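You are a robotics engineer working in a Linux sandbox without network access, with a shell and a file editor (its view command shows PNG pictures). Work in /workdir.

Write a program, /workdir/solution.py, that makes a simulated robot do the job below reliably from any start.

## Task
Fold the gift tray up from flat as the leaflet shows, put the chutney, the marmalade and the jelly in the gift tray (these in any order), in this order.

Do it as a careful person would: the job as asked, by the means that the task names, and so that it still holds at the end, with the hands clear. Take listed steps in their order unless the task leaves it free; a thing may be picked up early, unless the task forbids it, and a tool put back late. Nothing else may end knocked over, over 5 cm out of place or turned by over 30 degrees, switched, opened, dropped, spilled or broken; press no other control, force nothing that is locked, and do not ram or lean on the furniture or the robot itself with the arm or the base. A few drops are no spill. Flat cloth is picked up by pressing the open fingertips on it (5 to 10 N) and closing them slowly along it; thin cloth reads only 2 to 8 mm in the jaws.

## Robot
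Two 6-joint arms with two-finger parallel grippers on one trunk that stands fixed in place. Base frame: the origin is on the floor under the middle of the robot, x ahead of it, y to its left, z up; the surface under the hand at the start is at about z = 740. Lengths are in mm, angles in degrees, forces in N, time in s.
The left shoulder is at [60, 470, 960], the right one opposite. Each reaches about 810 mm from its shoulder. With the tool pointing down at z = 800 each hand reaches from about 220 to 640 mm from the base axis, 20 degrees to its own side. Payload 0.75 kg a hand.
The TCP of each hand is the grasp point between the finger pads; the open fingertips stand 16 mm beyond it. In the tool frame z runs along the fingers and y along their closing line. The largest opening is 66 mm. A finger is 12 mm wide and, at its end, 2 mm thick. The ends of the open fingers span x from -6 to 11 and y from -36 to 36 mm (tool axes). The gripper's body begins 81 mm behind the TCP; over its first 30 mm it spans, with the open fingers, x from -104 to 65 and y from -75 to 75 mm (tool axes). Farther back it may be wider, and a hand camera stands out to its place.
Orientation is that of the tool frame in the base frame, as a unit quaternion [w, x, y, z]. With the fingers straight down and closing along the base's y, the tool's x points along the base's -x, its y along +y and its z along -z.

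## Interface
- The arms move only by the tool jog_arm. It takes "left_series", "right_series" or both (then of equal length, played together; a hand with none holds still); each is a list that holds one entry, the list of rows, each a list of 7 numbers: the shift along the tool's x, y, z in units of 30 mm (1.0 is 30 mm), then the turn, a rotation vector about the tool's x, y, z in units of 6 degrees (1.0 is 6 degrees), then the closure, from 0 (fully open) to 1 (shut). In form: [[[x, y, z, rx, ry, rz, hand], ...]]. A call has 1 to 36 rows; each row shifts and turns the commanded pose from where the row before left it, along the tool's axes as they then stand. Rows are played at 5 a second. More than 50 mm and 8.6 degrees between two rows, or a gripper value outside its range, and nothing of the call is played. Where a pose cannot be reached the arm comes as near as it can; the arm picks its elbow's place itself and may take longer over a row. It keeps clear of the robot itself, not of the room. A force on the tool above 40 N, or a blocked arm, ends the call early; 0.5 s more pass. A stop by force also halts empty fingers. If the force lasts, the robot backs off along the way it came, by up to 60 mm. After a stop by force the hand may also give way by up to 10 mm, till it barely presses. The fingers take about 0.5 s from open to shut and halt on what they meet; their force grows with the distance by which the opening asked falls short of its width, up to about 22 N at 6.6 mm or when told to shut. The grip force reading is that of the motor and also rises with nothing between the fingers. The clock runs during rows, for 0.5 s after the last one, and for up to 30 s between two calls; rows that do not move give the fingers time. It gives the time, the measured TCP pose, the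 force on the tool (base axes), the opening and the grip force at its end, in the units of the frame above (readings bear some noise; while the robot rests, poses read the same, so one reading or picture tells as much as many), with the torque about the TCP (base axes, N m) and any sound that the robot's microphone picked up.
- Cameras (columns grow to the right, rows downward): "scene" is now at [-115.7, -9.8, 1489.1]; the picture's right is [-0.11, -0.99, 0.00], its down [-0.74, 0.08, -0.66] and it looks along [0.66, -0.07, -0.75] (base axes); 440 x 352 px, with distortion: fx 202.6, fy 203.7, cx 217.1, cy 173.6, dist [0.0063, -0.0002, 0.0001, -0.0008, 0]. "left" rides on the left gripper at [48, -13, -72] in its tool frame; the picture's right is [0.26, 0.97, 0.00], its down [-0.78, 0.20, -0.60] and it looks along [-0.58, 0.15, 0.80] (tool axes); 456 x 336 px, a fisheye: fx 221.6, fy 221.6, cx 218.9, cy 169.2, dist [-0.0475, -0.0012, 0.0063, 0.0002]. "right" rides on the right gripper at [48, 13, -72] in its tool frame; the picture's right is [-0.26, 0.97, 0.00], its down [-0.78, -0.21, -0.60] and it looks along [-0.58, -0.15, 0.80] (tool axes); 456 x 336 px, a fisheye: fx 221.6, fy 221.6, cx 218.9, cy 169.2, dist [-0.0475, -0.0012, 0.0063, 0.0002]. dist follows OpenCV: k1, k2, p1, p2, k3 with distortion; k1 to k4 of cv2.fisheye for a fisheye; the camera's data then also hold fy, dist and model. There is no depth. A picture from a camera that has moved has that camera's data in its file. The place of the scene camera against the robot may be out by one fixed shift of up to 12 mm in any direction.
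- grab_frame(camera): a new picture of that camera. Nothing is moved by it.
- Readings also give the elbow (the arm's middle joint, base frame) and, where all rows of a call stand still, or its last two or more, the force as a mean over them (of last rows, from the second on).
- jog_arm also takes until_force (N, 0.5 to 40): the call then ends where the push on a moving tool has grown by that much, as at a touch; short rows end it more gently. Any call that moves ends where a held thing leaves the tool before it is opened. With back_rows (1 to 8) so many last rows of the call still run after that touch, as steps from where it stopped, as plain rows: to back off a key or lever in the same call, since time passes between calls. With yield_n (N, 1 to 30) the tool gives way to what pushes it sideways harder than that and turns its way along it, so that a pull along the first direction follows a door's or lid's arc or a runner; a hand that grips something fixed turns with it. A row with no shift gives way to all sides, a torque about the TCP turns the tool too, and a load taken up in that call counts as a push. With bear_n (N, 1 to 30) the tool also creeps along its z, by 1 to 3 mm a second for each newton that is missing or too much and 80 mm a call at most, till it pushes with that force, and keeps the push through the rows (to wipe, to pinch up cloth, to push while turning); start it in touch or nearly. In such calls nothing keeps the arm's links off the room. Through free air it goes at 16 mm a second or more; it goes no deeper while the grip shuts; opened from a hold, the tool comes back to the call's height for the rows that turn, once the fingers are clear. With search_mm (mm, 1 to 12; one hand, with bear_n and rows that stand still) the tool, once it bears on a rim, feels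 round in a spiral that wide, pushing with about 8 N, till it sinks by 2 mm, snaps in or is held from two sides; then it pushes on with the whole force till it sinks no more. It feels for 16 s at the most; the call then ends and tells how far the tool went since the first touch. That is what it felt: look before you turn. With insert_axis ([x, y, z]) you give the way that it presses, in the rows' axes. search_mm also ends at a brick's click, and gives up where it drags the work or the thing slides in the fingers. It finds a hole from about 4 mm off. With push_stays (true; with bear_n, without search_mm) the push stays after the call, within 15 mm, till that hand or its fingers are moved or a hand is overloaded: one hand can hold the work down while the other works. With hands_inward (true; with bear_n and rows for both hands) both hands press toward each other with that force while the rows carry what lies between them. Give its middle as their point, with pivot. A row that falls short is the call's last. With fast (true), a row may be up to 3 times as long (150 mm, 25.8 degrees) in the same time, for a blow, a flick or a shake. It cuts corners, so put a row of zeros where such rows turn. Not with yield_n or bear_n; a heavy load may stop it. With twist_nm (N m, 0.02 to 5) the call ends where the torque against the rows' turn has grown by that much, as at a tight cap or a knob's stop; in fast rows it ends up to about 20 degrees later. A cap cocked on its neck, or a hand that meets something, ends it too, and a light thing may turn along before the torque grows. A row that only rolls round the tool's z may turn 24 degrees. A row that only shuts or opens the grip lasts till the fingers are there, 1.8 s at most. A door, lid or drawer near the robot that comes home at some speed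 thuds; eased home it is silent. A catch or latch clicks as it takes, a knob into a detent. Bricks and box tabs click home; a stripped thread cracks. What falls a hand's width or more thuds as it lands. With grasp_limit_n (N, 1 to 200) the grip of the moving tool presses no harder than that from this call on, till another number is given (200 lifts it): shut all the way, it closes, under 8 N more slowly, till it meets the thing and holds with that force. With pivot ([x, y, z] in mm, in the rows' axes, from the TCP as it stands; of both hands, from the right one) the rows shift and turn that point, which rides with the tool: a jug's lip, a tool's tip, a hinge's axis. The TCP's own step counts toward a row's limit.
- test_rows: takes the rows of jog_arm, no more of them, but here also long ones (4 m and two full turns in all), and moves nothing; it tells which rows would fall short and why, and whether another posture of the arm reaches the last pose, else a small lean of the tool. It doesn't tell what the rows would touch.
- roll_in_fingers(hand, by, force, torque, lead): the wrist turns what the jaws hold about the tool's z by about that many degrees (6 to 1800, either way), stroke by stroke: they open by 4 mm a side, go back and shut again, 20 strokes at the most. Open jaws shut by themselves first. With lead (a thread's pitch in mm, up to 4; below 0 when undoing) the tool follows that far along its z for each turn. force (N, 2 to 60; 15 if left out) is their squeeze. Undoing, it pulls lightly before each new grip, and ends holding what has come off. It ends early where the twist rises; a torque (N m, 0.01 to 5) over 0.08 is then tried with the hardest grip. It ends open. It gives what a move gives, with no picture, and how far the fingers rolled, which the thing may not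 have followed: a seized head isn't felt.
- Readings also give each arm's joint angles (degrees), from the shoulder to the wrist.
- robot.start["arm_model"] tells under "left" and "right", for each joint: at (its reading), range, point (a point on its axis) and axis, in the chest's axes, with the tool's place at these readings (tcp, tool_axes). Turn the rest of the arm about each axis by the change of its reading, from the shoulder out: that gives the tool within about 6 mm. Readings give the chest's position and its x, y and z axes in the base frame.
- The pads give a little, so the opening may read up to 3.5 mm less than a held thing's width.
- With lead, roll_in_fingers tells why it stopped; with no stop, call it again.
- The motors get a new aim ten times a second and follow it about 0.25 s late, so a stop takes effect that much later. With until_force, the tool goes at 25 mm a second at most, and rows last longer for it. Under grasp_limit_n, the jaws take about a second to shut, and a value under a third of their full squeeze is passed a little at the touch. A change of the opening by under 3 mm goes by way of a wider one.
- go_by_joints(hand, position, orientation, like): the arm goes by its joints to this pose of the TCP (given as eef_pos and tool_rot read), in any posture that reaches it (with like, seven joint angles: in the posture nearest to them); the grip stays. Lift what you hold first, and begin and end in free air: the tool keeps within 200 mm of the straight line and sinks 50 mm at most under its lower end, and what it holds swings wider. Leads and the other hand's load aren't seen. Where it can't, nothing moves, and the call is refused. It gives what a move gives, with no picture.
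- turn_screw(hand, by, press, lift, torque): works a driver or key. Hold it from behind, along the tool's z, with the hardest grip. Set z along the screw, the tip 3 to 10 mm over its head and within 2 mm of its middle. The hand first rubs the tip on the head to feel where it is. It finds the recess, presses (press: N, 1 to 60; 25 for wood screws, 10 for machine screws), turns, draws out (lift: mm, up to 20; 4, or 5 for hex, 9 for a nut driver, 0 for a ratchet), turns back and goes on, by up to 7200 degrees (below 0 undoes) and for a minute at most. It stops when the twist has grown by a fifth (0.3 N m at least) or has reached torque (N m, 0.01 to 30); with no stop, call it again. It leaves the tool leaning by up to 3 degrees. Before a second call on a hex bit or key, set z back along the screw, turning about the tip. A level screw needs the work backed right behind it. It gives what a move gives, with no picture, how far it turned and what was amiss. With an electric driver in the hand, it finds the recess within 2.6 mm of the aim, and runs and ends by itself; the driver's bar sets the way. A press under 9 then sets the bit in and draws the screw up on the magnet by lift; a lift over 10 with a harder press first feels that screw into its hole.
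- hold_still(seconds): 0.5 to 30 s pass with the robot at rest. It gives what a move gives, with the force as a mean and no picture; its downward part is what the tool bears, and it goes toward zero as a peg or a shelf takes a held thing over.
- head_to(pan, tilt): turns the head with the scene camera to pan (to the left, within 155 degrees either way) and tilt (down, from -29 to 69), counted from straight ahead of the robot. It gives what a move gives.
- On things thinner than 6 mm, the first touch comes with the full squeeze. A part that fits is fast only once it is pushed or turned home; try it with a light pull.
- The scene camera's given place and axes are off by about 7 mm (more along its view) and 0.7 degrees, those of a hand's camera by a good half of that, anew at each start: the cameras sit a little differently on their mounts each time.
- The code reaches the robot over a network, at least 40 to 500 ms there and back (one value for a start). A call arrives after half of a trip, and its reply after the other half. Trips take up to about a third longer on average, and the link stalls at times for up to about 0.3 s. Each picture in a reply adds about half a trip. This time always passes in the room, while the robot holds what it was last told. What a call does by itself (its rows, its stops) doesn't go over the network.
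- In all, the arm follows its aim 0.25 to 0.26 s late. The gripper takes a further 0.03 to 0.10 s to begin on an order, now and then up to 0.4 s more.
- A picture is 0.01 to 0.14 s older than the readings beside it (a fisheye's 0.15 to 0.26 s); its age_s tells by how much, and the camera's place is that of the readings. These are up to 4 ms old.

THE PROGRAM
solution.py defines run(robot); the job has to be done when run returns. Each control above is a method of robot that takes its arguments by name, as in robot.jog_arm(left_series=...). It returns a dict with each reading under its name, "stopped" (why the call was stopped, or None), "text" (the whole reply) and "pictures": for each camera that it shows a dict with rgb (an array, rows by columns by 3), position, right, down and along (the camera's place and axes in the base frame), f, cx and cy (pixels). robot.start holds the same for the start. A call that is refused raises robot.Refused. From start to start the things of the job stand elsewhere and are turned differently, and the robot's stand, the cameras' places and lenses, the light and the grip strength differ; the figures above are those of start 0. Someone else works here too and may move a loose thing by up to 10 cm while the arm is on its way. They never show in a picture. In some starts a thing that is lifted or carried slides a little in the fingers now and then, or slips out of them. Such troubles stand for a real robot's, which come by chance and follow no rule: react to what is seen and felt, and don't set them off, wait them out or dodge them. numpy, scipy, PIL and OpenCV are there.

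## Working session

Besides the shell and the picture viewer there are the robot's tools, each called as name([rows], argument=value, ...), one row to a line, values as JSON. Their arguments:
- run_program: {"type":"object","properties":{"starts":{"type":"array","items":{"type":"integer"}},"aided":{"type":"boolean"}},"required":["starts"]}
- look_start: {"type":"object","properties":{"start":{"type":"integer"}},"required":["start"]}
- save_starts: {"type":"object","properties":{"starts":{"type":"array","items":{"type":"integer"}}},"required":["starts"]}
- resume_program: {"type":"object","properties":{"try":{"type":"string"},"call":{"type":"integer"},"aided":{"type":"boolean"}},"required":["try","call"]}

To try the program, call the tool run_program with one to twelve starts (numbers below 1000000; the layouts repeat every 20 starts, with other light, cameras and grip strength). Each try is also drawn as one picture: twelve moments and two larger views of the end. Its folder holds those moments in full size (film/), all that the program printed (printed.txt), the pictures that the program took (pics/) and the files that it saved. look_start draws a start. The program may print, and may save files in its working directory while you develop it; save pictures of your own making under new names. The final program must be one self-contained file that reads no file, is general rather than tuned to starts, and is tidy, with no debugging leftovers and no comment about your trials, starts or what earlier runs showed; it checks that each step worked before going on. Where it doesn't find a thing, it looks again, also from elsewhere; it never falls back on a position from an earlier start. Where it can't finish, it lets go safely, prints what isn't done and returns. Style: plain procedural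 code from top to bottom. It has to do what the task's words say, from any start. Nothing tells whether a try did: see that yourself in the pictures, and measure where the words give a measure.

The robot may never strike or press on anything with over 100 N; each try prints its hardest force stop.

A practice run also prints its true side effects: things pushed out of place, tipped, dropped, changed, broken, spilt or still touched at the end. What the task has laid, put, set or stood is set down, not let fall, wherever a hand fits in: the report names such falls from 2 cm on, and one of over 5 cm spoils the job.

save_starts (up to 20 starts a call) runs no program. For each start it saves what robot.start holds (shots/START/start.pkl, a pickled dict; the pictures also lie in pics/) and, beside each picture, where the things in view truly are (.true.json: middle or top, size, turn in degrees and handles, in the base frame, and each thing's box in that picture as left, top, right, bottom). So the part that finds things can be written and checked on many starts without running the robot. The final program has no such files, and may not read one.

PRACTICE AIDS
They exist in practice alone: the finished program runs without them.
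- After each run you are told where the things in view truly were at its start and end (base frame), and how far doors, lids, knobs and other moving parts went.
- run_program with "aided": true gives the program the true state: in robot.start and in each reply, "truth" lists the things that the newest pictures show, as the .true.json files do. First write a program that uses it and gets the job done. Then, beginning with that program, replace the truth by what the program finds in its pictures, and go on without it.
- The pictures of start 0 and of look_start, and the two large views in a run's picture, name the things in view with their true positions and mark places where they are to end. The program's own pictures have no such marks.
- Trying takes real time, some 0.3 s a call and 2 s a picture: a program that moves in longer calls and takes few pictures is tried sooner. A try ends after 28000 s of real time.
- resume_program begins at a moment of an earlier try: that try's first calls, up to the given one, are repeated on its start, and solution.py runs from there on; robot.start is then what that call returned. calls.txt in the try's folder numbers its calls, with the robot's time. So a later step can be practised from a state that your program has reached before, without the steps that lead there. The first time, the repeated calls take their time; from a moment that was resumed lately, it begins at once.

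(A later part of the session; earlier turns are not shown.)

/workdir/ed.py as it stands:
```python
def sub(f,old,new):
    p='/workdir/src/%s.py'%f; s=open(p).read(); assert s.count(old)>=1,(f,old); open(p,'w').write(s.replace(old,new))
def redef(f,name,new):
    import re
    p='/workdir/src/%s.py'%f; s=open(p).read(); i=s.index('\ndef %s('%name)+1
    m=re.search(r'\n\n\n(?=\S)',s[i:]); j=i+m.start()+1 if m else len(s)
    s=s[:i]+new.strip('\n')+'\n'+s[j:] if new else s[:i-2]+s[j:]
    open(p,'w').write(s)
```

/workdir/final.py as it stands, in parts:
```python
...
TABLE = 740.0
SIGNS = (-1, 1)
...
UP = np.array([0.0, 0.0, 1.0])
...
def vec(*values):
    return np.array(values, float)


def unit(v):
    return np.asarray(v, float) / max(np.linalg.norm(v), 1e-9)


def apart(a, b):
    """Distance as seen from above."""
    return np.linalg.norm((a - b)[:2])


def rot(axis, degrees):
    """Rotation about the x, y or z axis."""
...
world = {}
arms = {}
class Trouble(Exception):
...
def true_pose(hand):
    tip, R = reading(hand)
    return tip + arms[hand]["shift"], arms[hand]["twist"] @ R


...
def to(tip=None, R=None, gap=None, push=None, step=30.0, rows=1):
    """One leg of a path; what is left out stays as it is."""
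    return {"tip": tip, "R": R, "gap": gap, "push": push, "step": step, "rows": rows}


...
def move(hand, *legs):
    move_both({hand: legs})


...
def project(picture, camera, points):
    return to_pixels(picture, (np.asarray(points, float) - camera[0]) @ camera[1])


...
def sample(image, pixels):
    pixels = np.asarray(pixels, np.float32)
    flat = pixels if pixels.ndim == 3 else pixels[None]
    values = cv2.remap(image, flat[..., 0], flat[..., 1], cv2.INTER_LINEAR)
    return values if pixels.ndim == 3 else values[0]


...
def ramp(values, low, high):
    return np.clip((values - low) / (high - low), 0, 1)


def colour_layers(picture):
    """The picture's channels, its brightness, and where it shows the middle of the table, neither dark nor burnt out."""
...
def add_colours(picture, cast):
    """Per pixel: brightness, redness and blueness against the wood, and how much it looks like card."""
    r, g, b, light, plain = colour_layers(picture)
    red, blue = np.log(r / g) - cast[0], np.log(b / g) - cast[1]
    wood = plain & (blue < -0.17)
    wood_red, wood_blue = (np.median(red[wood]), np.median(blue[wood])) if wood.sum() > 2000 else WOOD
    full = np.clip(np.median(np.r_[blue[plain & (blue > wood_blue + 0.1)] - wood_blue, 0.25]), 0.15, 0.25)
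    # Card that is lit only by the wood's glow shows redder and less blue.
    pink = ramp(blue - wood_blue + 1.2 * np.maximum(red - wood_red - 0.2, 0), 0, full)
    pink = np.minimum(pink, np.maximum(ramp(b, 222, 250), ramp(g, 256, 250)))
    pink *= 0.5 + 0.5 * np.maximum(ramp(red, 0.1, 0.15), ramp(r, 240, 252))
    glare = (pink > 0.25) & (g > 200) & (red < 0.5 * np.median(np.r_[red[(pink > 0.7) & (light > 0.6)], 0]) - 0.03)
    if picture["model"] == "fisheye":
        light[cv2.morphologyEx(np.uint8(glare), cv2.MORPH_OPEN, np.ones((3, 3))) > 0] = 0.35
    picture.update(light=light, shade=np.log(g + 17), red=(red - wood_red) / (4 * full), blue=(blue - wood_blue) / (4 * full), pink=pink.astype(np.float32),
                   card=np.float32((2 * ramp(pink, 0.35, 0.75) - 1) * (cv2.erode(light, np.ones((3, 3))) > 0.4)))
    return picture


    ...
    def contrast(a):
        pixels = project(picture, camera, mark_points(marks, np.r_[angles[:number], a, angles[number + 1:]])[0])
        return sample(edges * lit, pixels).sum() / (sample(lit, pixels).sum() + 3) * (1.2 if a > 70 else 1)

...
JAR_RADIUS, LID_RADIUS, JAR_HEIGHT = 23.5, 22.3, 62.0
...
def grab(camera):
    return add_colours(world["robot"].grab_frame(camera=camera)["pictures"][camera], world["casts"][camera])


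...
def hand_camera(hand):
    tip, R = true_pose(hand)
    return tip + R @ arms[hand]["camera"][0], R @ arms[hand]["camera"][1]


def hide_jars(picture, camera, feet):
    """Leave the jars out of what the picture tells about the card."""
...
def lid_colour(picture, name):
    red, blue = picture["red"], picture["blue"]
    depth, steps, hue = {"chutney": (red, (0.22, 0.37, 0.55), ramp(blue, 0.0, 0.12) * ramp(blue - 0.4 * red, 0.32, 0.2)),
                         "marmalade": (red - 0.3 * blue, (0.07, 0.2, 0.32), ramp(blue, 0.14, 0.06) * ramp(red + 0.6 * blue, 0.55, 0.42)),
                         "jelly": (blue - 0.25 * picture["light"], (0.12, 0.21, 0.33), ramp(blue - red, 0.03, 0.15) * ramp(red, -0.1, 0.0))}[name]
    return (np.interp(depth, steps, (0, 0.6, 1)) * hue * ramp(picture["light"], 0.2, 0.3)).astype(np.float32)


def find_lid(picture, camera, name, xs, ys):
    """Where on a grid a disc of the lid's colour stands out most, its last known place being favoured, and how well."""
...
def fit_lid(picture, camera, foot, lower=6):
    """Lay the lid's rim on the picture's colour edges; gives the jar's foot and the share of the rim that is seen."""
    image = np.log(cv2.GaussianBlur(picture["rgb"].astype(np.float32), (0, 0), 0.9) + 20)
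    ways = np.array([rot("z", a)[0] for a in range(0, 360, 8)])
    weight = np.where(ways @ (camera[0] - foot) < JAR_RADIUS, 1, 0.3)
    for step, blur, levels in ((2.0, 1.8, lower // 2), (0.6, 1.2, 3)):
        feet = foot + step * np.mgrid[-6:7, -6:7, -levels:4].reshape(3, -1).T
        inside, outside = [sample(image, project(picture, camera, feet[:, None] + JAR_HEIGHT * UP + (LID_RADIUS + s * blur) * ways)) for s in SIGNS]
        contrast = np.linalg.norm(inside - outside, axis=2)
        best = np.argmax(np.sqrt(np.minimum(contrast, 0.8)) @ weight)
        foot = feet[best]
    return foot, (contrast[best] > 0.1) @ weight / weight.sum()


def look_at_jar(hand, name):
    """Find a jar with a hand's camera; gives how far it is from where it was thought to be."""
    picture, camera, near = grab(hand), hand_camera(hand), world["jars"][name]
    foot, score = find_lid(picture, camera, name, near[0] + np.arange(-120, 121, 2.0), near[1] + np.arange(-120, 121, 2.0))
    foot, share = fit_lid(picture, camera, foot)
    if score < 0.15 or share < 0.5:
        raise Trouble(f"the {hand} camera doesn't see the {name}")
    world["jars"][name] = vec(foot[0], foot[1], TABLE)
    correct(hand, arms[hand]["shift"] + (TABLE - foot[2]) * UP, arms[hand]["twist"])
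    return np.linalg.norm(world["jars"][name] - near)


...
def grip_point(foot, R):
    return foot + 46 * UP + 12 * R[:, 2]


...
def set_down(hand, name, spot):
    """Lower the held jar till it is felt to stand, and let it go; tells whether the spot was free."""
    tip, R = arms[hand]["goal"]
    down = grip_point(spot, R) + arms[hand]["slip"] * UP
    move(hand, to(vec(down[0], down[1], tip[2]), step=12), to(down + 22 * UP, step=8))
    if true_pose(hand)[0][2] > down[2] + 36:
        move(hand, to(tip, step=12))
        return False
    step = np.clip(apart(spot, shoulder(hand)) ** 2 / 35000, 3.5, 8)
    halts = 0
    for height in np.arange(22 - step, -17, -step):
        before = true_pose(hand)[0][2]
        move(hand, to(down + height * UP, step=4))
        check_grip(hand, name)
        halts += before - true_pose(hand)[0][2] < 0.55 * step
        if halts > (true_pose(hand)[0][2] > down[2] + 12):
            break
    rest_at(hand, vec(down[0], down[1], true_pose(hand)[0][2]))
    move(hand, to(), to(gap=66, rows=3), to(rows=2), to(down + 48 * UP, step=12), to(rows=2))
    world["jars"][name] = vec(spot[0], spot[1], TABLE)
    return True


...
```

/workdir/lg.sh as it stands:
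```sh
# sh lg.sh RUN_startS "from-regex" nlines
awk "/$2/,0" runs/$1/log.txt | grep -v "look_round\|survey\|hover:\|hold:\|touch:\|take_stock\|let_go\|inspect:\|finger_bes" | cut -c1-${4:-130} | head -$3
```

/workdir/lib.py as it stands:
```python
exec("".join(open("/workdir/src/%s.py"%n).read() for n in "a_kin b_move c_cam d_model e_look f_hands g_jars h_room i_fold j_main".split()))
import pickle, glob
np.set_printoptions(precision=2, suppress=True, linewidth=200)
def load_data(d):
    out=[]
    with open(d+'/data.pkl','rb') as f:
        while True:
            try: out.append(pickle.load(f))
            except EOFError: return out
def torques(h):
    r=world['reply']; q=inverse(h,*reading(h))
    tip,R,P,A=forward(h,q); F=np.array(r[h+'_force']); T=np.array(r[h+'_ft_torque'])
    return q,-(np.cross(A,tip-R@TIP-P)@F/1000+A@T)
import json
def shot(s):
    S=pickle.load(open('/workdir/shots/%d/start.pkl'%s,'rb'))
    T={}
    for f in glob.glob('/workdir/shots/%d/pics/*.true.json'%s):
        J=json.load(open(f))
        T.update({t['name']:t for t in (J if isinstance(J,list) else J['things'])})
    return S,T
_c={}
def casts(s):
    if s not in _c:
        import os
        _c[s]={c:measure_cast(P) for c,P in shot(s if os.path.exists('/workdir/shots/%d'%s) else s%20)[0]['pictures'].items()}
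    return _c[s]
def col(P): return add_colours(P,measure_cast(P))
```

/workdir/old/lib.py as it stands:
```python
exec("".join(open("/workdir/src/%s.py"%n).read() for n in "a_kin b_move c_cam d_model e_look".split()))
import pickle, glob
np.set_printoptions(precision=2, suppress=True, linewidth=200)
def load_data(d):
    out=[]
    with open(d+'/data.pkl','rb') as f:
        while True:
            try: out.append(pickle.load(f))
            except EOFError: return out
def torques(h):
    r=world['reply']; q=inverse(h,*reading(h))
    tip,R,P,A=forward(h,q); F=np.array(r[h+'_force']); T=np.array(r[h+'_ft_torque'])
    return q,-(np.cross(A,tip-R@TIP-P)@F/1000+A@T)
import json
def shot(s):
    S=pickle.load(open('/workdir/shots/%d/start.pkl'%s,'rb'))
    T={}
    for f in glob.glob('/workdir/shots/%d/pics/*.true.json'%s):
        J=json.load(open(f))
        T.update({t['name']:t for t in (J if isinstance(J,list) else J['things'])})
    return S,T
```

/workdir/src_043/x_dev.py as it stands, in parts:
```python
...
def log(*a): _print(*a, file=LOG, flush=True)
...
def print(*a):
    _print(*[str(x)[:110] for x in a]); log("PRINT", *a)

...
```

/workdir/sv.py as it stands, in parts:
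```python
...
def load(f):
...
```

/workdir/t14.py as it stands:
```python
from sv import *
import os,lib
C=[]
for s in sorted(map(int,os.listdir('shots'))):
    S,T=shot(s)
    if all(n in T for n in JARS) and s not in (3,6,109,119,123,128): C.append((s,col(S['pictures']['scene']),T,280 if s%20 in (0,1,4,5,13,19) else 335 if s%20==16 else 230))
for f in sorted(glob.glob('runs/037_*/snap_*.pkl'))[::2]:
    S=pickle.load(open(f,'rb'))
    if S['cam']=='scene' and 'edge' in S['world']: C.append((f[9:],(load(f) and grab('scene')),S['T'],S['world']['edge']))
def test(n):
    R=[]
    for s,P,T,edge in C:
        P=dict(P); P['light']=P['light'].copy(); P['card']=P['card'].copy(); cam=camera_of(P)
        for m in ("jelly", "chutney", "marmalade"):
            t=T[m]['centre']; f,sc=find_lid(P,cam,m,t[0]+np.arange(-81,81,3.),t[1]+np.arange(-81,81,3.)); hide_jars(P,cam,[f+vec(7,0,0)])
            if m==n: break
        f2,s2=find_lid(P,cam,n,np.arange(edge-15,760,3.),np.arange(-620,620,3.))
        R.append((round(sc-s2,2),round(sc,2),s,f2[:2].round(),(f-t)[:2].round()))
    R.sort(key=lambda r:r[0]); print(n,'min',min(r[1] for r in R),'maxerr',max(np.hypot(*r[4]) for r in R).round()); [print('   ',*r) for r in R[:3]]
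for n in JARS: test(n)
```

```bash
cd /workdir && for r in 043_start142 044_start162 044_start174; do grep -B2 -A9 "slip 3" runs/$r/log.txt | cut -c1-110; done; cat > t30.py <<'E'
# jar looks: true candidate vs best false candidate
from sv import *
import lib
from multiprocessing import Pool
def rim(P,cam,foot):
    image = np.log(cv2.GaussianBlur(P["rgb"].astype(np.float32), (0, 0), 0.9) + 20)
    ways = np.array([rot("z", a)[0] for a in range(0, 360, 8)])
    weight = np.where(ways @ (cam[0] - foot) < JAR_RADIUS, 1, 0.3)
    i,o=[sample(image, project(P, cam, foot + JAR_HEIGHT * UP + (LID_RADIUS + s * 1.2) * ways)) for s in SIGNS]
    return np.sqrt(np.minimum(np.linalg.norm(i-o,axis=1),.8))@weight/weight.sum()
def job(f):
    S=load(f); h,n=S['cam'],S['args']
    if not S.get('by','look_at_jar').startswith('look_at_jar') or (S['T'][n].get('tilt') or 0)>20: return
    P=grab(h); cam=hand_camera(h); t=vec(*S['T'][n]['centre'][:2],TABLE); world['jars'][n]=0*t
    if apart(t,true_pose(h)[0])>130: return
    foot,score=find_lid(P,cam,n,t[0]+np.arange(-120,121,2.),t[1]+np.arange(-120,121,2.)); ft,share=fit_lid(P,cam,foot); r=rim(P,cam,ft)
    hide_jars(P,cam,[ft]); f2,s2=find_lid(P,cam,n,t[0]+np.arange(-120,121,2.),t[1]+np.arange(-120,121,2.)); ft2,sh2=fit_lid(P,cam,f2)
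    return (round(score-s2,2),round(score,2),round(share,2),round(r,2),round(sh2,2),round(rim(P,cam,ft2),2),f[5:],n,round(apart(ft,t)),(ft-foot).round())
if __name__=='__main__':
    R=[r for r in Pool(2).map(job,pickle.load(open('jarsnaps.pkl','rb'))) if r]; print(len(R))
    for k,sg,m in ((0,1,6),(1,1,3),(3,1,6),(8,-1,5)):
        R.sort(key=lambda r:sg*r[k]); print(); [print(*r) for r in R[:m]]
    print('rim true',np.percentile([r[3] for r in R],[1,5,50]),'false',np.percentile([r[5] for r in R],[50,95,99]))
E
python3 t30.py
```

```text
#51 pick_up:13 r[188 -16 42] e[-1 2 4] w40 | 
#52 carry:13 r[274 -304 72] e[-4 -3 0] w40 | mar[558 -284 803 1] 
  slip 34.0
#54 set_down:4 r[275 -304 93] e[-3 -2 -1] w40 | mar[560 -284 823 1] 
#55 set_down:12 r[275 -305 82] e[-3 -3 -4] w40 | mar[559 -285 813 2] 
#56 set_down:12 r[274 -305 74] e[-4 -3 -4] w40 | mar[558 -284 805 2] 
#57 set_down:12 r[275 -304 67] e[-3 -3 -2] w40 | mar[559 -284 798 2] 
#58 set_down:12 r[274 -305 59] e[-4 -3 -2] w40 | mar[558 -284 790 2] 
#59 set_down:18 r[277 -303 123] e[-1 -2 3] w66 | mar[558 -284 771 0] 
  jar 13 r marmalade moved 3.0 err [ 6. -2.] dz2.6
#61 hover:3 l[0 87 74] e[0 -3 -1] w66 | 
  look 14 l 143 0.99 err[-4  4  0] dz6.5 tw [-1.9  2.4] 
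#68 pick_up:13 l[174 -4 40] e[4 0 3] w41 | mar[575 18 771 1] 
#69 carry:13 l[163 287 69] e[1 2 -3] w41 | mar[566 300 789 1] 
  slip 33.4
#71 set_down:4 l[164 287 91] e[2 2 -2] w41 | mar[566 299 812 2] 
#72 set_down:12 l[165 285 85] e[2 1 0] w41 | mar[567 298 805 2] 
#73 set_down:12 l[165 286 77] e[2 1 0] w41 | mar[567 299 797 2] 
#74 set_down:12 l[163 287 67] e[0 2 -2] w41 | mar[566 300 788 1] 
#75 set_down:12 l[166 286 61] e[3 1 0] w41 | mar[568 299 782 2] 
#76 set_down:18 l[164 288 118] e[2 3 -1] w66 | mar[569 298 771 0] 
  jar 17 l marmalade moved 5.7 err [ 4. -8.] dz-0.8
#78 hover:3 r[66 -43 73] e[-3 0 -2] w66 | 
  look 18 r 103 0.98 err[1 0 0] dz-2.5 tw [-1.3  1.3] 
#30 carry:13 l[62 457 69] e[-1 0 -1] w42 | jel[491 302 803 2] 
#31 carry:13 l[62 457 69] e[-1 0 -1] w42 | 
  slip 33.8
#33 set_down:4 l[62 457 90] e[0 0 -2] w42 | jel[492 302 824 2] 
#34 set_down:12 l[61 456 83] e[-1 -1 -3] w42 | jel[491 301 817 2] 
#35 set_down:12 l[60 457 77] e[-2 0 -2] w42 | jel[490 302 811 2] 
#36 set_down:12 l[61 457 72] e[-2 0 -2] w42 | jel[490 302 806 2] 
#37 set_down:12 l[60 457 65] e[-2 0 -2] w42 | jel[490 302 799 2] 
#38 set_down:12 l[59 457 59] e[-3 0 -2] w42 | jel[489 302 792 2] 
#39 set_down:12 l[60 457 53] e[-2 0 -2] w42 | jel[490 302 787 2] 
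#40 set_down:18 l[62 457 119] e[-1 0 1] w66 | jel[489 302 771 0] 
  jar 9 l jelly moved 1.6 err [ 2. -1.] dz3.8
691

-0.04 0.47 0.68 0.48 1.0 0.71 041_start119/snap_059.pkl marmalade 39 [-16.  12.  -3.]
-0.01 0.42 0.45 0.41 0.61 0.45 044_start179/snap_074.pkl marmalade 7 [16.  7. -4.]
0.01 0.47 0.56 0.42 0.57 0.44 044_start179/snap_063.pkl marmalade 12 [-11. -15.   8.]
0.01 0.42 0.45 0.44 0.38 0.41 044_start179/snap_070.pkl marmalade 120 [ 8. -7.  3.]
0.03 0.42 0.85 0.49 0.69 0.57 041_start119/snap_060.pkl marmalade 41 [-9.  9. -5.]
0.04 0.39 1.0 0.85 0.56 0.45 041_start119/snap_062.pkl marmalade 1 [11.  3. -6.]

0.04 0.39 1.0 0.85 0.56 0.45 041_start119/snap_062.pkl marmalade 1 [11.  3. -6.]
0.16 0.41 1.0 0.73 0.51 0.48 043_start144/snap_002.pkl marmalade 2 [ 9.  7. -2.]
-0.01 0.42 0.45 0.41 0.61 0.45 044_start179/snap_074.pkl marmalade 7 [16.  7. -4.]

-0.01 0.42 0.45 0.41 0.61 0.45 044_start179/snap_074.pkl marmalade 7 [16.  7. -4.]
0.01 0.47 0.56 0.42 0.57 0.44 044_start179/snap_063.pkl marmalade 12 [-11. -15.   8.]
0.16 0.53 0.59 0.42 0.47 0.37 044_start179/snap_061.pkl marmalade 56 [-9. -7. -1.]
0.06 0.45 0.46 0.43 0.49 0.36 044_start179/snap_072.pkl marmalade 129 [ 4.  1. -4.]
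0.01 0.42 0.45 0.44 0.38 0.41 044_start179/snap_070.pkl marmalade 120 [ 8. -7.  3.]
0.08 0.46 0.47 0.44 0.42 0.35 044_start179/snap_076.pkl marmalade 131 [ 4.  2. -6.]

0.07 0.45 0.6 0.51 0.89 0.42 044_start179/snap_066.pkl marmalade 145 [-9.  4. -8.]
0.08 0.46 0.47 0.44 0.42 0.35 044_start179/snap_076.pkl marmalade 131 [ 4.  2. -6.]
0.06 0.45 0.46 0.43 0.49 0.36 044_start179/snap_072.pkl marmalade 129 [ 4.  1. -4.]
0.01 0.42 0.45 0.44 0.38 0.41 044_start179/snap_070.pkl marmalade 120 [ 8. -7.  3.]
0.07 0.46 0.63 0.51 0.38 0.37 044_start179/snap_062.pkl marmalade 116 [-7.  4. -8.]
rim true [0.49 0.64 0.81] false [0.41 0.54 0.59]
```

```bash
cd /workdir && python3 - <<'E'
from ed import *
sub('e_look','''(red, (0.22, 0.37, 0.55),''','''(red, (0.22, 0.37, 0.55, 1.2),''')
sub('e_look','''(0.07, 0.2, 0.32),''','''(0.07, 0.2, 0.32, 0.8),''')
sub('e_look','''(0.12, 0.21, 0.33),''','''(0.12, 0.21, 0.33, 0.8),''')
sub('e_look','(0, 0.6, 1))','(0, 0.6, 1, 1.8))')
sub('g_jars','''    down = grip_point(spot, R) + arms[hand]["slip"] * UP
    move(hand, to(vec(down[0], down[1], tip[2]), step=12), to(down + 22 * UP, step=8))
    if true_pose(hand)[0][2] > down[2] + 36:''','''    down, start = grip_point(spot, R), 22 + arms[hand]["slip"]
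    move(hand, to(vec(down[0], down[1], tip[2]), step=12), to(down + start * UP, step=8), to())
    if true_pose(hand)[0][2] > down[2] + start + 14:''')
sub('g_jars','np.arange(22 - step, -17, -step)','np.arange(start - step, -17, -step)')
E
python3 t30.py; python3 t14.py
```

```text
691

0.08 0.6 0.4 0.41 0.54 0.44 044_start179/snap_076.pkl marmalade 9 [16.  5.  2.]
0.11 0.77 0.56 0.41 0.57 0.44 044_start179/snap_063.pkl marmalade 11 [-11. -13.   8.]
0.11 0.58 0.81 0.41 0.99 0.8 044_start179/snap_066.pkl marmalade 39 [-13.  -1.  -4.]
0.18 0.65 0.54 0.41 0.46 0.43 044_start179/snap_072.pkl marmalade 6 [16.  5. -6.]
0.19 0.51 0.58 0.38 1.0 0.82 044_start179/snap_061.pkl marmalade 47 [ -5. -13.   5.]
0.2 0.66 0.99 0.69 0.63 0.51 044_start179/snap_062.pkl marmalade 10 [3. 1. 5.]

0.45 0.45 1.0 0.76 1.0 0.63 040_start123/snap_005.pkl chutney 4 [ 3. -1. -5.]
0.45 0.45 1.0 0.81 0.45 0.47 044_start177/snap_010.pkl chutney 6 [ 2. -1. -4.]
0.5 0.5 1.0 0.68 0.3 0.31 040_start123/snap_082.pkl jelly 3 [ 4. -1. -3.]

0.19 0.51 0.58 0.38 1.0 0.82 044_start179/snap_061.pkl marmalade 47 [ -5. -13.   5.]
0.11 0.58 0.81 0.41 0.99 0.8 044_start179/snap_066.pkl marmalade 39 [-13.  -1.  -4.]
0.08 0.6 0.4 0.41 0.54 0.44 044_start179/snap_076.pkl marmalade 9 [16.  5.  2.]
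0.18 0.65 0.54 0.41 0.46 0.43 044_start179/snap_072.pkl marmalade 6 [16.  5. -6.]
0.25 0.68 0.38 0.41 0.47 0.44 044_start179/snap_070.pkl marmalade 7 [14.  7. -5.]
0.28 0.71 0.44 0.41 0.5 0.44 044_start179/snap_074.pkl marmalade 7 [14.  7. -4.]

0.19 0.51 0.58 0.38 1.0 0.82 044_start179/snap_061.pkl marmalade 47 [ -5. -13.   5.]
0.11 0.58 0.81 0.41 0.99 0.8 044_start179/snap_066.pkl marmalade 39 [-13.  -1.  -4.]
1.01 1.11 0.98 0.78 0.51 0.49 040_start105/snap_007.pkl marmalade 13 [3. 0. 0.]
1.13 1.23 0.98 0.75 0.45 0.4 040_start105/snap_008.pkl marmalade 12 [1. 1. 2.]
0.82 0.82 1.0 0.79 0.47 0.41 043_start145/snap_002.pkl jelly 12 [ 1.  1. -3.]
rim true [0.5  0.65 0.81] false [0.41 0.54 0.59]
chutney min 0.67 maxerr 26.0
    0.46 0.68 start14/snap_093.pkl [422.  82.] [-24.  -3.]
    0.59 0.82 start14/snap_083.pkl [431. -86.] [-6. -9.]
    0.61 0.83 start14/snap_079.pkl [422.  85.] [-6. -6.]
marmalade min 0.71 maxerr 48.0
    0.33 0.84 start8/snap_013.pkl [ 538. -317.] [-45.  18.]
    0.34 0.85 start8/snap_061.pkl [ 538. -317.] [-45.  18.]
    0.35 0.89 126 [ 569. -218.] [-30.  12.]
jelly min 0.56 maxerr 30.0
    0.56 0.56 124 [364. -71.] [-12.  12.]
    0.59 0.59 14 [362. -59.] [-6. -3.]
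    0.59 0.59 121 [364. -71.] [-3. 24.]
```

```bash
cd /workdir && cat > t31.py <<'E'
from sv import *
from multiprocessing import Pool
def job(f):
    S=load(f); h,n=S['cam'],S['args']
    if not S.get('by','look_at_jar').startswith('look_at_jar') or (S['T'][n].get('tilt') or 0)>20: return
    P=grab(h); cam=hand_camera(h); t=vec(*S['T'][n]['centre'][:2],TABLE)
    if apart(t,true_pose(h)[0])>130: return
    ft,share=fit_lid(P,cam,t)
    if share<.9: return
    px=project(P,cam,[ft+62*UP+r*rot('z',a)[0] for a in range(0,360,45) for r in (7,15)])
    return n,f,np.array([sample(P[k].astype('f4'),px) for k in ('red','blue','light')]).T
if __name__=='__main__':
    R=[r for r in Pool(2).map(job,pickle.load(open('jarsnaps.pkl','rb'))) if r]
    im=np.full((800,900,3),255,'u1'); X=lambda r,b:(int((r+.4)*400),int((1.-b)*380))
    for v in np.arange(-1,2,.2): cv2.line(im,X(v,-2),X(v,2),(220,)*3 if abs(v)>.01 else 0); cv2.line(im,X(-2,v),X(2,v),(220,)*3 if abs(v)>.01 else 0)
    for n,f,D in R:
        for r,b,l in D: cv2.circle(im,X(r,b),1,(0,150,0) if '179' in f else {'chutney':(0,0,220),'marmalade':(0,150,255),'jelly':(200,0,120)}[n],-1)
    cv2.line(im,X(.48,0),X(1.08,-1),0); cv2.imwrite('v/a.png',im)
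E
python3 t31.py
```

```text
(no output)
```

View /workdir/v/a.png

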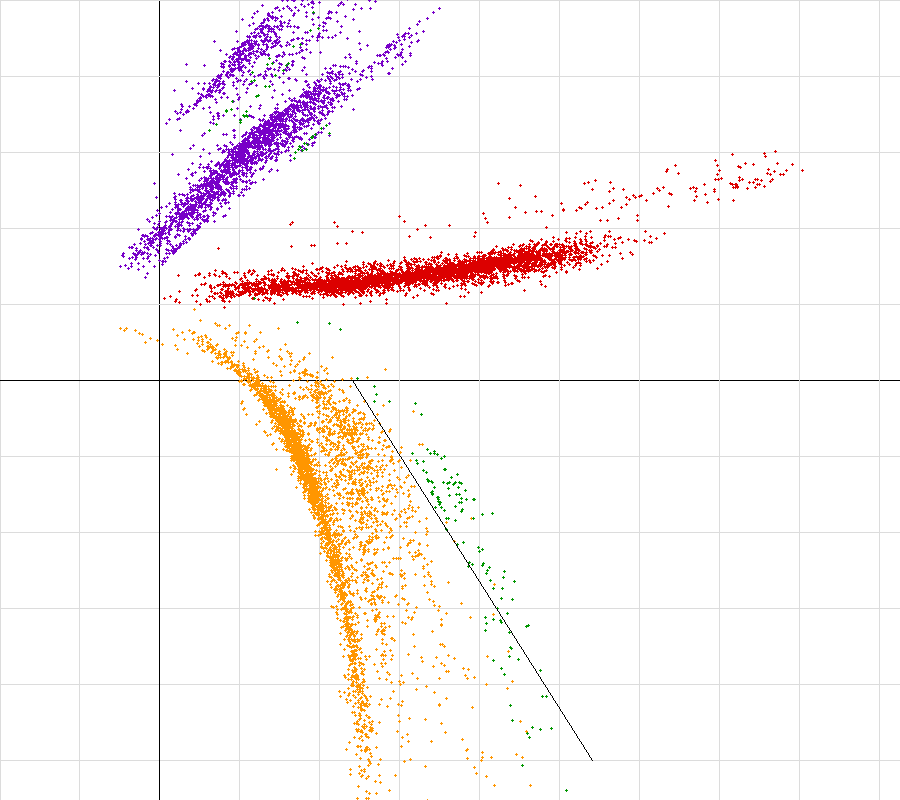

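```bash
cd /workdir && python3 - <<'E'
from ed import *
sub('d_model','red=(red - wood_red) / (4 * full)','red=(red - max(wood_red, 0.17)) / (4 * full)')
sub('e_look','ramp(red + 0.6 * blue, 0.55, 0.42)','ramp(red + 0.6 * blue, 0.65, 0.5)')
sub('e_look','''gives the jar's foot and the share of the rim that is seen."""''','''gives the jar's foot and how clearly the rim is seen."""''')
sub('e_look','''        contrast = np.linalg.norm(inside - outside, axis=2)
        best = np.argmax(np.sqrt(np.minimum(contrast, 0.8)) @ weight)
        foot = feet[best]
    return foot, (contrast[best] > 0.1) @ weight / weight.sum()''','''        clearness = np.sqrt(np.minimum(np.linalg.norm(inside - outside, axis=2), 0.8)) @ weight / weight.sum()
        foot = feet[np.argmax(clearness)]
    return foot, clearness.max()''')
sub('e_look','''    foot, score = find_lid(picture, camera, name, near[0] + np.arange(-120, 121, 2.0), near[1] + np.arange(-120, 121, 2.0))
    foot, share = fit_lid(picture, camera, foot)
    if score < 0.15 or share < 0.5:
''','''    fits = []
    while len(fits) < 3 and all(clearness < 0.6 for _, clearness in fits):
        foot, score = find_lid(picture, camera, name, near[0] + np.arange(-120, 121, 2.0), near[1] + np.arange(-120, 121, 2.0))
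        fits.append(fit_lid(picture, camera, foot + 4 * unit((foot - camera[0]) * [1, 1, 0])) if score > 0.15 else (foot, 0))
        hide_jars(picture, camera, [foot])
    foot, clearness = max(fits, key=lambda fit: fit[1])
    if clearness < 0.45:
''')
E
cat > t32.py <<'E'
from sv import *
import lib
from multiprocessing import Pool
def job(f):
    S=load(f); h,n=S['cam'],S['args']
    if not S.get('by','look_at_jar').startswith('look_at_jar'): return
    t=vec(*S['T'][n]['centre'][:2],TABLE)
    if apart(t,true_pose(h)[0])>130: return
    old=lib.fit_lid; L=[]
    def fl(*a): r=old(*a); L.append(round(r[1],2)); return r
    lib.fit_lid=fl
    try: look_at_jar(h,n); e=apart(world['jars'][n],t)
    except Trouble: e=999
    lib.fit_lid=old
    return max(L+[0]),round(e),len(L),f[5:],n,round(S['T'][n].get('tilt') or 0),[float(x) for x in L]
if __name__=='__main__':
    R=[r for r in Pool(2).map(job,pickle.load(open('jarsnaps.pkl','rb'))) if r]; print(len(R))
    print('lying',[float(r[0]) for r in R if r[5]>20]); R=[r for r in R if r[5]<20]
    for k,sg,m in ((0,1,7),(1,-1,4),(2,-1,4)):
        R.sort(key=lambda r:sg*r[k]); print(); [print(*r) for r in R[:m]]
E
python3 t32.py; python3 t14.py
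```

```text
713
lying [0.57, 0.61, 0.62, 0.64, 0.62, 0.56, 0.61, 0.61, 0.57, 0.63, 0.57, 0.63, 0.63, 0.59, 0.62, 0.63, 0.59, 0.62, 0.63, 0.59, 0.61, 0.64]

0.45 999 3 044_start179/snap_063.pkl marmalade 0 [0.44, 0.44, 0.45]
0.5 3 2 043_start109/snap_074.pkl marmalade 0 [0.5, 0.45]
0.54 3 1 043_start109/snap_084.pkl jelly 0 [0.54]
0.57 5 1 040_start137/snap_082.pkl jelly 0 [0.57]
0.59 10 1 043_start154/snap_002.pkl marmalade 0 [0.59]
0.6 4 1 037_start14/snap_097.pkl jelly 0 [0.6]
0.6 2 3 041_start16/snap_076.pkl chutney 0 [0.6, 0.38, 0.41]

0.45 999 3 044_start179/snap_063.pkl marmalade 0 [0.44, 0.44, 0.45]
0.78 13 1 040_start105/snap_007.pkl marmalade 0 [0.78]
0.74 12 1 040_start105/snap_008.pkl marmalade 0 [0.74]
0.79 12 1 043_start145/snap_002.pkl jelly 0 [0.79]

0.45 999 3 044_start179/snap_063.pkl marmalade 0 [0.44, 0.44, 0.45]
0.6 2 3 041_start16/snap_076.pkl chutney 0 [0.6, 0.38, 0.41]
0.5 3 2 043_start109/snap_074.pkl marmalade 0 [0.5, 0.45]
0.78 13 1 040_start105/snap_007.pkl marmalade 0 [0.78]
chutney min 0.67 maxerr 26.0
    0.46 0.68 start14/snap_093.pkl [422.  82.] [-24.  -3.]
    0.59 0.82 start14/snap_083.pkl [431. -86.] [-6. -9.]
    0.61 0.83 start14/snap_079.pkl [422.  85.] [-6. -6.]
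marmalade min 0.71 maxerr 48.0
    0.35 0.89 126 [ 569. -218.] [-30.  12.]
    0.35 0.86 start8/snap_047.pkl [ 538. -317.] [-45.  18.]
    0.35 0.85 start8/snap_061.pkl [ 538. -317.] [-45.  18.]
jelly min 0.58 maxerr 30.0
    0.58 0.58 124 [364. -71.] [-12.  12.]
    0.59 0.59 14 [362. -59.] [-6. -3.]
    0.59 0.59 121 [364. -71.] [-3. 24.]
```

```bash
cd /workdir && cat > t33.py <<'E'
from sv import *
for f,pts in (('043_start154/snap_056',[(200,175),(240,185),(160,160),(215,50),(200,148)]),('044_start179/snap_064',[(228,100),(150,60)]),('044_start179/snap_061',[(150,60),(215,200),(300,90)])):
    S=load('runs/%s.pkl'%f); h=S['cam']; P=grab(h)
    r,g,b,light,plain=colour_layers(P); cast=world['casts'][h]
    red, blue = np.log(r / g) - cast[0], np.log(b / g) - cast[1]; wood = plain & (blue < -0.17)
    print(f,np.round(cast,2),np.median(red[wood]).round(2),np.median(blue[wood]).round(2),[np.round([red[y,x],blue[y,x],P['pink'][y,x]],2) for x,y in pts])
E
python3 t33.py; sh lg.sh 044_start156 "== roll the right end" 75 150
```

```text
043_start154/snap_056 [ 0.04 -0.02] 0.18 -0.23 [array([ 0.52, -0.13,  1.  ], dtype=float32), array([ 0.53, -0.16,  1.  ], dtype=float32), array([ 0.51, -0.1 ,  1.  ], dtype=float32), array([ 0.22, -0.3 ,  0.  ], dtype=float32), array([ 0.2 , -0.2 ,  0.11], dtype=float32)]
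044_start179/snap_064 [ 0.09 -0.04] 0.04 -0.25 [array([ 0.3 , -0.39,  0.  ], dtype=float32), array([ 0.13, -0.31,  0.  ], dtype=float32)]
044_start179/snap_061 [ 0.09 -0.04] 0.06 -0.25 [array([ 0.21, -0.29,  0.  ], dtype=float32), array([ 0.17, -0.25,  0.  ], dtype=float32), array([ 0.04, -0.23,  0.15], dtype=float32)]
== roll the right end in call 283 t=761
  look 67 l 118 0.96 err[9 5 0] dz-6.4 tw [ 4.4 -1.5] 
  touch l 6.5
  look 68 r 200 0.98 err[ 2 -3  0] dz-0.1 tw [ 0.7 -1.6] 
#293 roll_end:17 r[0 -238 13] e[0 1 -1] w20 | 
  touch r 0.1
#296 roll_end:28 r[0 -145 82] e[0 -36 70] w66 | nr=89 Ro=87 Rr=16 Ri=11 
#297 roll_end:28 r[-5 -109 4] e[-5 0 -8] w29 | Rr=71 Ri=78 
#298 roll_end:31 r[-7 -115 7] e[-7 3 -19] w19 | Ro=90 Rr=27 Ri=133 
#299 roll_end:32 r[-8 -115 7] e[-8 3 -19] w19 | @[427 9 1] 
#300 roll_end:33 r[-8 -115 3] e[-8 3 -9] w19 | 
#301 roll_end:35 r[-2 -110 8] e[-2 0 -4] w29 | Ro=86 Ri=117 
#302 roll_end:31 r[-10 -117 3] e[-10 1 -23] w20 | Ro=91 Rr=20 Ri=137 @[424 7 0] 
#303 roll_end:32 r[-10 -117 5] e[-10 0 -21] w20 | Rr=24 Ri=135 
#304 roll_end:33 r[-10 -117 3] e[-10 0 -9] w19 | 
#305 roll_end:35 r[-1 -111 9] e[-1 -2 -3] w31 | Ro=85 Rr=10 Ri=125 @[427 9 1] 
#306 roll_end:31 r[-5 -114 12] e[-5 4 -14] w30 | Rr=6 Ri=129 @[423 5 1] 
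#307 roll_end:32 r[-6 -114 11] e[-6 3 -15] w30 | 
#308 roll_end:33 r[-7 -116 3] e[-7 2 -9] w26 | Ro=88 Rr=10 Ri=133 
#309 roll_end:35 r[0 -111 11] e[0 -1 -1] w38 | Ro=83 Rr=-2 Ri=108 
#310 roll_end:38 r[-4 -120 28] e[-4 -6 -32] w38 | Ro=69 Rr=9 
  look 69 r 186 0.94 err[ 3  1 -1] dz0.5 tw [ 0.8 -1.9] Ro=41(48) Rr=45(18) Ri=50(75)
PRINT roll the right end in: not done yet
  look 71 l 100 0.94 err[ 4  3 -1] dz-3.2 tw [ 4.5 -1.8] Rr=45(18) Ri=49(75)
  touch l 3.1
  look 72 r 83 1.00 err[ 1 -4  0] dz1.3 tw [ 0.7 -1.9] Rr=46(18) Ri=51(75)
  touch r 1.4
#331 slide_tray:16 l[42 79 3] e[-12 -5 0] w0 r[16 -45 3] e[4 -9 0] w0 | @[418 9 13] 
#332 slide_tray:16 l[54 83 4] e[-12 -6 1] w0 r[18 -37 4] e[9 -11 1] w0 | @[421 12 11] 
#333 slide_tray:16 l[60 86 4] e[-5 -4 1] w0 r[6 -28 3] e[2 -3 0] w0 | 
#334 slide_tray:16 l[62 86 3] e[2 0 0] w0 r[4 -26 3] e[-6 6 0] w0 | 
#335 slide_tray:25 l[61 87 3] e[-1 1 0] w0 r[4 -26 3] e[0 0 0] w0 | 
  look 73 l 149 0.96 err[-3 -1 -1] dz-1.9 tw [ 4.2 -1.9] Rr=46(18) Ri=51(75)
  look 75 l 93 0.99 err[ 5  2 -1] dz-3.8 tw [ 4.4 -1.7] Rr=45(18) Ri=49(75)
  touch l 2.6
  look 76 r 71 0.99 err[ 1 -4  0] dz1.5 tw [ 0.7 -2. ] Rr=46(18) Ri=50(75)
  touch r 1.8
#350 slide_tray:16 l[7 67 4] e[-9 -7 1] w0 r[-8 -56 3] e[2 -4 0] w0 | 
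#351 slide_tray:16 l[13 69 3] e[-12 -9 0] w0 r[-6 -54 3] e[5 -8 0] w0 | @[424 14 10] 
#352 slide_tray:16 l[17 72 3] e[-11 -9 0] w0 r[-6 -52 3] e[8 -10 0] w0 | 
#353 slide_tray:25 l[18 73 3] e[2 1 0] w0 r[-6 -51 3] e[0 0 0] w0 | 
  look 77 l 148 0.94 err[-4 -1 -1] dz-2.0 tw [ 4.1 -1.8] Rr=46(18) Ri=50(75)
  look 79 l 107 0.99 err[ 4  3 -1] dz-3.5 tw [ 4.6 -1.6] Rr=45(18) Ri=49(75)
  touch l 2.7
  look 80 r 71 1.00 err[ 1 -5  0] dz1.5 tw [ 0.6 -1.9] Rr=46(18) Ri=50(75)
  touch r 1.7
#368 slide_tray:16 l[6 70 3] e[-6 -3 0] w0 r[-13 -58 3] e[0 -4 0] w0 | 
#369 slide_tray:16 l[8 69 3] e[-10 -7 0] w0 r[-13 -57 3] e[-1 -7 0] w0 | 
#370 slide_tray:16 l[12 71 3] e[-10 -8 0] w0 r[-11 -53 3] e[1 -7 0] w0 | 
#371 slide_tray:25 l[12 71 3] e[0 0 0] w0 r[-11 -53 3] e[0 0 0] w0 | 
  look 81 l 162 0.96 err[-3 -1 -1] dz-1.7 tw [ 4.1 -1.8] Rr=46(18) Ri=50(75)
  look 83 r 195 0.96 err[ 3 -2 -1] dz0.3 tw [ 0.7 -1.9] Ro=46(48) Rr=42(18) Ri=53(75)
  look 84 l 87 0.98 err[ 9  7 -1] dz-5.4 tw [ 4.3 -1.4] Rr=39(18) Ri=51(75)
  touch l 6.7
  look 85 r 137 0.96 err[ 3  1 -1] dz0.0 tw [ 0.9 -1.7] Rr=39(18) Ri=51(75)
#385 roll_end:28 r[0 -118 38] e[0 -9 26] w51 | Ro=66 Rr=29 Ri=79 Lr=94 @[428 19 8] 
#386 roll_end:28 r[0 -111 13] e[0 -3 1] w32 | nr=89 Ro=84 Rr=-1 Ri=132 Li=85 
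#387 roll_end:31 r[-4 -113 18] e[-4 5 -8] w32 | @[425 17 8] 
#388 roll_end:32 r[-5 -113 18] e[-5 4 -8] w32 | 
#389 roll_end:33 r[-4 -114 12] e[-4 4 0] w31 | 
#390 roll_end:35 r[1 -112 11] e[1 -3 -1] w31 | Rr=3 
#391 roll_end:31 r[-5 -115 15] e[-5 3 -11] w30 | Rr=1 Ri=133 
#392 roll_end:32 r[-5 -115 14] e[-5 3 -12] w30 | Ro=86 
#393 roll_end:33 r[-6 -116 4] e[-6 2 -8] w26 | Ro=89 Rr=7 Ri=137 Lr=95 
#394 roll_end:35 r[-1 -113 13] e[-1 -3 1] w38 | Ro=83 Rr=-2 Ri=91 
#395 roll_end:31 r[-3 -119 16] e[-3 -2 -10] w37 | Ro=74 Rr=5 
#396 roll_end:32 r[-4 -123 13] e[-4 -5 -13] w37 | Ro=70 Rr=10 
#397 roll_end:33 r[-4 -127 5] e[-4 -10 -7] w37 | Ro=64 Rr=18 Ri=96 
#398 roll_end:35 r[-1 -112 11] e[-1 -3 -1] w37 | Ro=83 Rr=-2 
#399 roll_end:38 r[-10 -124 16] e[-10 -9 -44] w37 | Ro=72 Rr=9 @[422 13 7] !! ['stopped in row 5 (right hand): the force on the tool passed its limit 
PRINT roll the right end in: stopped in row 5 (right hand): the force on the tool passed its limit at 40 N (the readings are from after the stop); the
  look 87 r 191 0.95 err[3 0 0] dz0.6 tw [ 0.7 -1.9] Ro=48(52) Rr=33(10) Ri=61(80)
  look 88 l 92 0.97 err[9 6 0] dz-5.1 tw [ 4.4 -1.4] Rr=30(10) Ri=59(80)
  touch l 7.3
  look 89 r 139 0.97 err[4 2 0] dz-0.4 tw [ 0.9 -1.8] Rr=31(10) Ri=59(80)
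```

```bash
cd /workdir && python3 - <<'E'
from ed import *
sub('d_model','''    pink = ramp(blue - wood_blue + 1.2 * np.maximum(red - wood_red - 0.2, 0), 0, full)''','''    pink = ramp(blue - wood_blue + 1.2 * np.maximum(red - 0.39, 0), 0, full)''')
E
cat > t34.py <<'E'
import re,glob,sys
for f in sorted(sum([glob.glob('runs/%s*/log.txt'%p) for p in sys.argv[1:]],[])):
    A={}; cur=None; out=[]
    for l in open(f):
        if l.startswith('#'):
            for k,v in re.findall(r'(\w+)=(-?\d+)',l.split('|')[1]): A[k]=int(v)
        m=re.match(r'#\d+ roll_end:(\d+) ([lr])\[(.*?)\] e\[(.*?)\] w(\d+)',l)
        if m and int(m[5])>0:
            H=m[2].upper(); s='%d/%d/%d z%s w%s'%(A.get(H+'o',0),A.get(H+'r',0),A.get(H+'i',0),m[3].split()[2],m[5])
            if cur is None: cur=[[H,'']]
            if cur[-1][0]==m[1]: cur[-1][1]=s
            else: cur.append([m[1],s])
            if 'click' in l: cur[-1][1]+=' CLICK'
        elif cur and ('inspect' in l or 'PRINT' in l):
            k=[c for c in cur[1:] if c[0]!='17']
            print(f[5:8],f[14:-8],cur[0][0],' | '.join(c[1] for c in k[:2]),'| click at',[i for i,c in enumerate(k) if 'CLICK' in c[1]]); cur=None
E
python3 t34.py 041 043 044
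```

```text
041 100 L 88/98/56 z12 w28 | 88/70/108 z28 w10 | click at [3]
041 100 R 90/99/56 z8 w28 | 90/77/102 z30 w10 | click at [3]
041 101 L 90/99/57 z9 w26 | 90/78/101 z24 w10 | click at [3]
041 101 R 88/98/56 z8 w28 | 88/70/107 z22 w11 | click at [3]
041 111 L 89/98/55 z11 w28 | 89/70/108 z23 w10 | click at [3]
041 111 R 90/99/54 z10 w29 | 90/70/108 z24 w10 | click at [3]
041 115 L 90/99/53 z12 w28 | 90/70/109 z22 w10 | click at [3]
041 115 R 90/99/56 z9 w28 | 90/70/107 z25 w11 | click at [7]
041 118 L 89/98/57 z9 w27 | 89/70/108 z30 w10 | click at [3]
041 118 R 90/99/56 z9 w28 | 90/72/106 z26 w10 | click at [3]
041 119 L 88/98/55 z12 w28 | 88/71/107 z20 w11 | click at [3]
041 119 R 90/99/53 z9 w29 | 90/70/108 z27 w10 | click at [3]
041 16 L 89/99/53 z10 w29 | 89/70/109 z18 w10 | click at [3]
041 16 R 88/98/56 z5 w28 | 88/76/103 z23 w10 | click at [3]
043 109 L 90/99/55 z10 w29 | 90/78/100 z30 w11 | click at [3]
043 109 R 89/98/55 z9 w28 | 89/70/108 z23 w10 | click at [3]
043 111 L 89/88/63 z14 w28 | 89/70/108 z28 w10 | click at [3]
043 111 R 88/98/55 z11 w28 | 88/70/109 z26 w10 | click at [3]
043 142 L 91/98/50 z15 w28 | 91/70/108 z29 w10 | click at [3]
043 142 R 89/98/58 z9 w28 | 89/71/108 z31 w10 | click at [3]
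043 143 L 91/99/51 z13 w28 | 91/70/108 z23 w10 | click at [3]
043 143 R 89/98/56 z9 w28 | 89/70/107 z20 w11 | click at [3]
043 144 L 89/98/55 z12 w28 | 89/70/108 z25 w10 | click at [3]
043 144 R 90/99/52 z12 w28 | 90/78/101 z31 w10 | click at [3]
043 145 L 90/99/53 z11 w28 | 90/70/108 z24 w10 | click at [3]
043 145 R 9/6/5 z5 w28 | 9/6/5 z31 w9 | click at []
043 145 R 88/97/56 z11 w28 | 88/72/101 z33 w11 | click at [3]
043 146 L 88/98/55 z10 w29 | 88/70/107 z24 w11 | click at [3]
043 146 R 90/99/54 z10 w28 | 90/80/100 z29 w11 | click at [3]
043 147 L 90/98/53 z12 w28 | 90/72/108 z22 w10 | click at [3]
043 147 R 90/99/55 z9 w28 | 90/70/107 z25 w10 | click at [3]
043 148 L 90/98/53 z12 w28 | 90/70/109 z21 w10 | click at [3]
043 148 R 90/99/54 z8 w28 | 90/70/107 z21 w11 | click at [3]
043 150 L 90/98/55 z11 w28 | 90/70/108 z25 w10 | click at [3]
043 150 R 89/99/57 z8 w28 | 89/70/108 z24 w10 | click at [3]
043 154 L 89/98/57 z8 w28 | 89/79/100 z27 w10 | click at [3]
043 154 L 91/84/95 z6 w30 | 91/84/95 z15 w11 | click at []
043 154 L 91/86/94 z6 w29 | 91/86/94 z15 w11 | click at []
043 154 L 91/86/95 z6 w30 | 91/86/95 z14 w12 | click at []
043 154 L 91/86/94 z7 w31 | 91/86/94 z15 w12 | click at []
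044 156 L 90/98/55 z10 w28 | 90/70/108 z29 w10 | click at [3]
044 156 R 87/71/78 z4 w29 | 90/27/133 z7 w19 | click at []
044 156 R 84/-1/132 z13 w32 | 84/-1/132 z18 w32 | click at []
044 156 R 91/89/-4 z48 w41 | 73/83/20 z49 w41 | click at []
044 156 R 62/79/38 z48 w32 | click at []
044 156 R 90/0/73 z46 w40 | click at []
044 156 R 76/89/21 z48 w35 | click at []
044 160 L 90/98/55 z9 w28 | 90/73/107 z21 w9 | click at [3]
044 160 R 88/98/56 z10 w28 | 88/74/106 z26 w10 | click at [3]
044 161 L 88/98/56 z10 w28 | 90/76/103 z23 w10 | click at [3]
044 161 R 90/99/56 z6 w28 | 90/70/106 z29 w10 | click at [3]
044 162 L 88/98/56 z9 w28 | 88/70/106 z22 w11 | click at [3]
044 162 R 87/98/56 z9 w28 | 90/78/101 z28 w10 | click at [2]
044 166 L 90/98/56 z10 w28 | 90/70/109 z22 w10 | click at [3]
044 166 R 89/98/59 z7 w28 | 89/70/108 z23 w10 | click at [3]
044 172 L 90/98/57 z6 w31 | 90/70/108 z20 w10 | click at [3]
044 172 R 88/98/55 z12 w28 | 88/73/101 z26 w12 | click at [3]
044 173 L 90/98/52 z14 w28 | 90/70/108 z26 w10 | click at [3]
044 173 R 90/99/56 z10 w28 | 90/76/104 z25 w10 | click at [3]
044 174 L 88/98/55 z9 w28 | 88/70/108 z28 w11 | click at [3]
044 174 R 87/98/56 z7 w29 | 90/70/108 z26 w10 | click at [3]
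044 175 L 90/98/55 z10 w28 | 90/70/109 z24 w10 | click at [3]
044 175 R 89/98/58 z8 w28 | 89/70/109 z24 w10 | click at [3]
044 177 L 90/98/53 z13 w28 | 90/70/108 z22 w10 | click at [3]
044 177 R 90/99/55 z10 w28 | 90/76/103 z27 w10 | click at [3]
044 178 L 88/98/56 z10 w28 | 88/77/102 z26 w10 | click at [3]
044 178 R 88/98/58 z10 w29 | 88/71/105 z32 w11 | click at [3]
044 179 L 90/98/55 z10 w28 | 90/70/109 z22 w10 | click at [3]
044 179 R 88/98/55 z10 w28 | 88/74/106 z25 w9 | click at [3]
```

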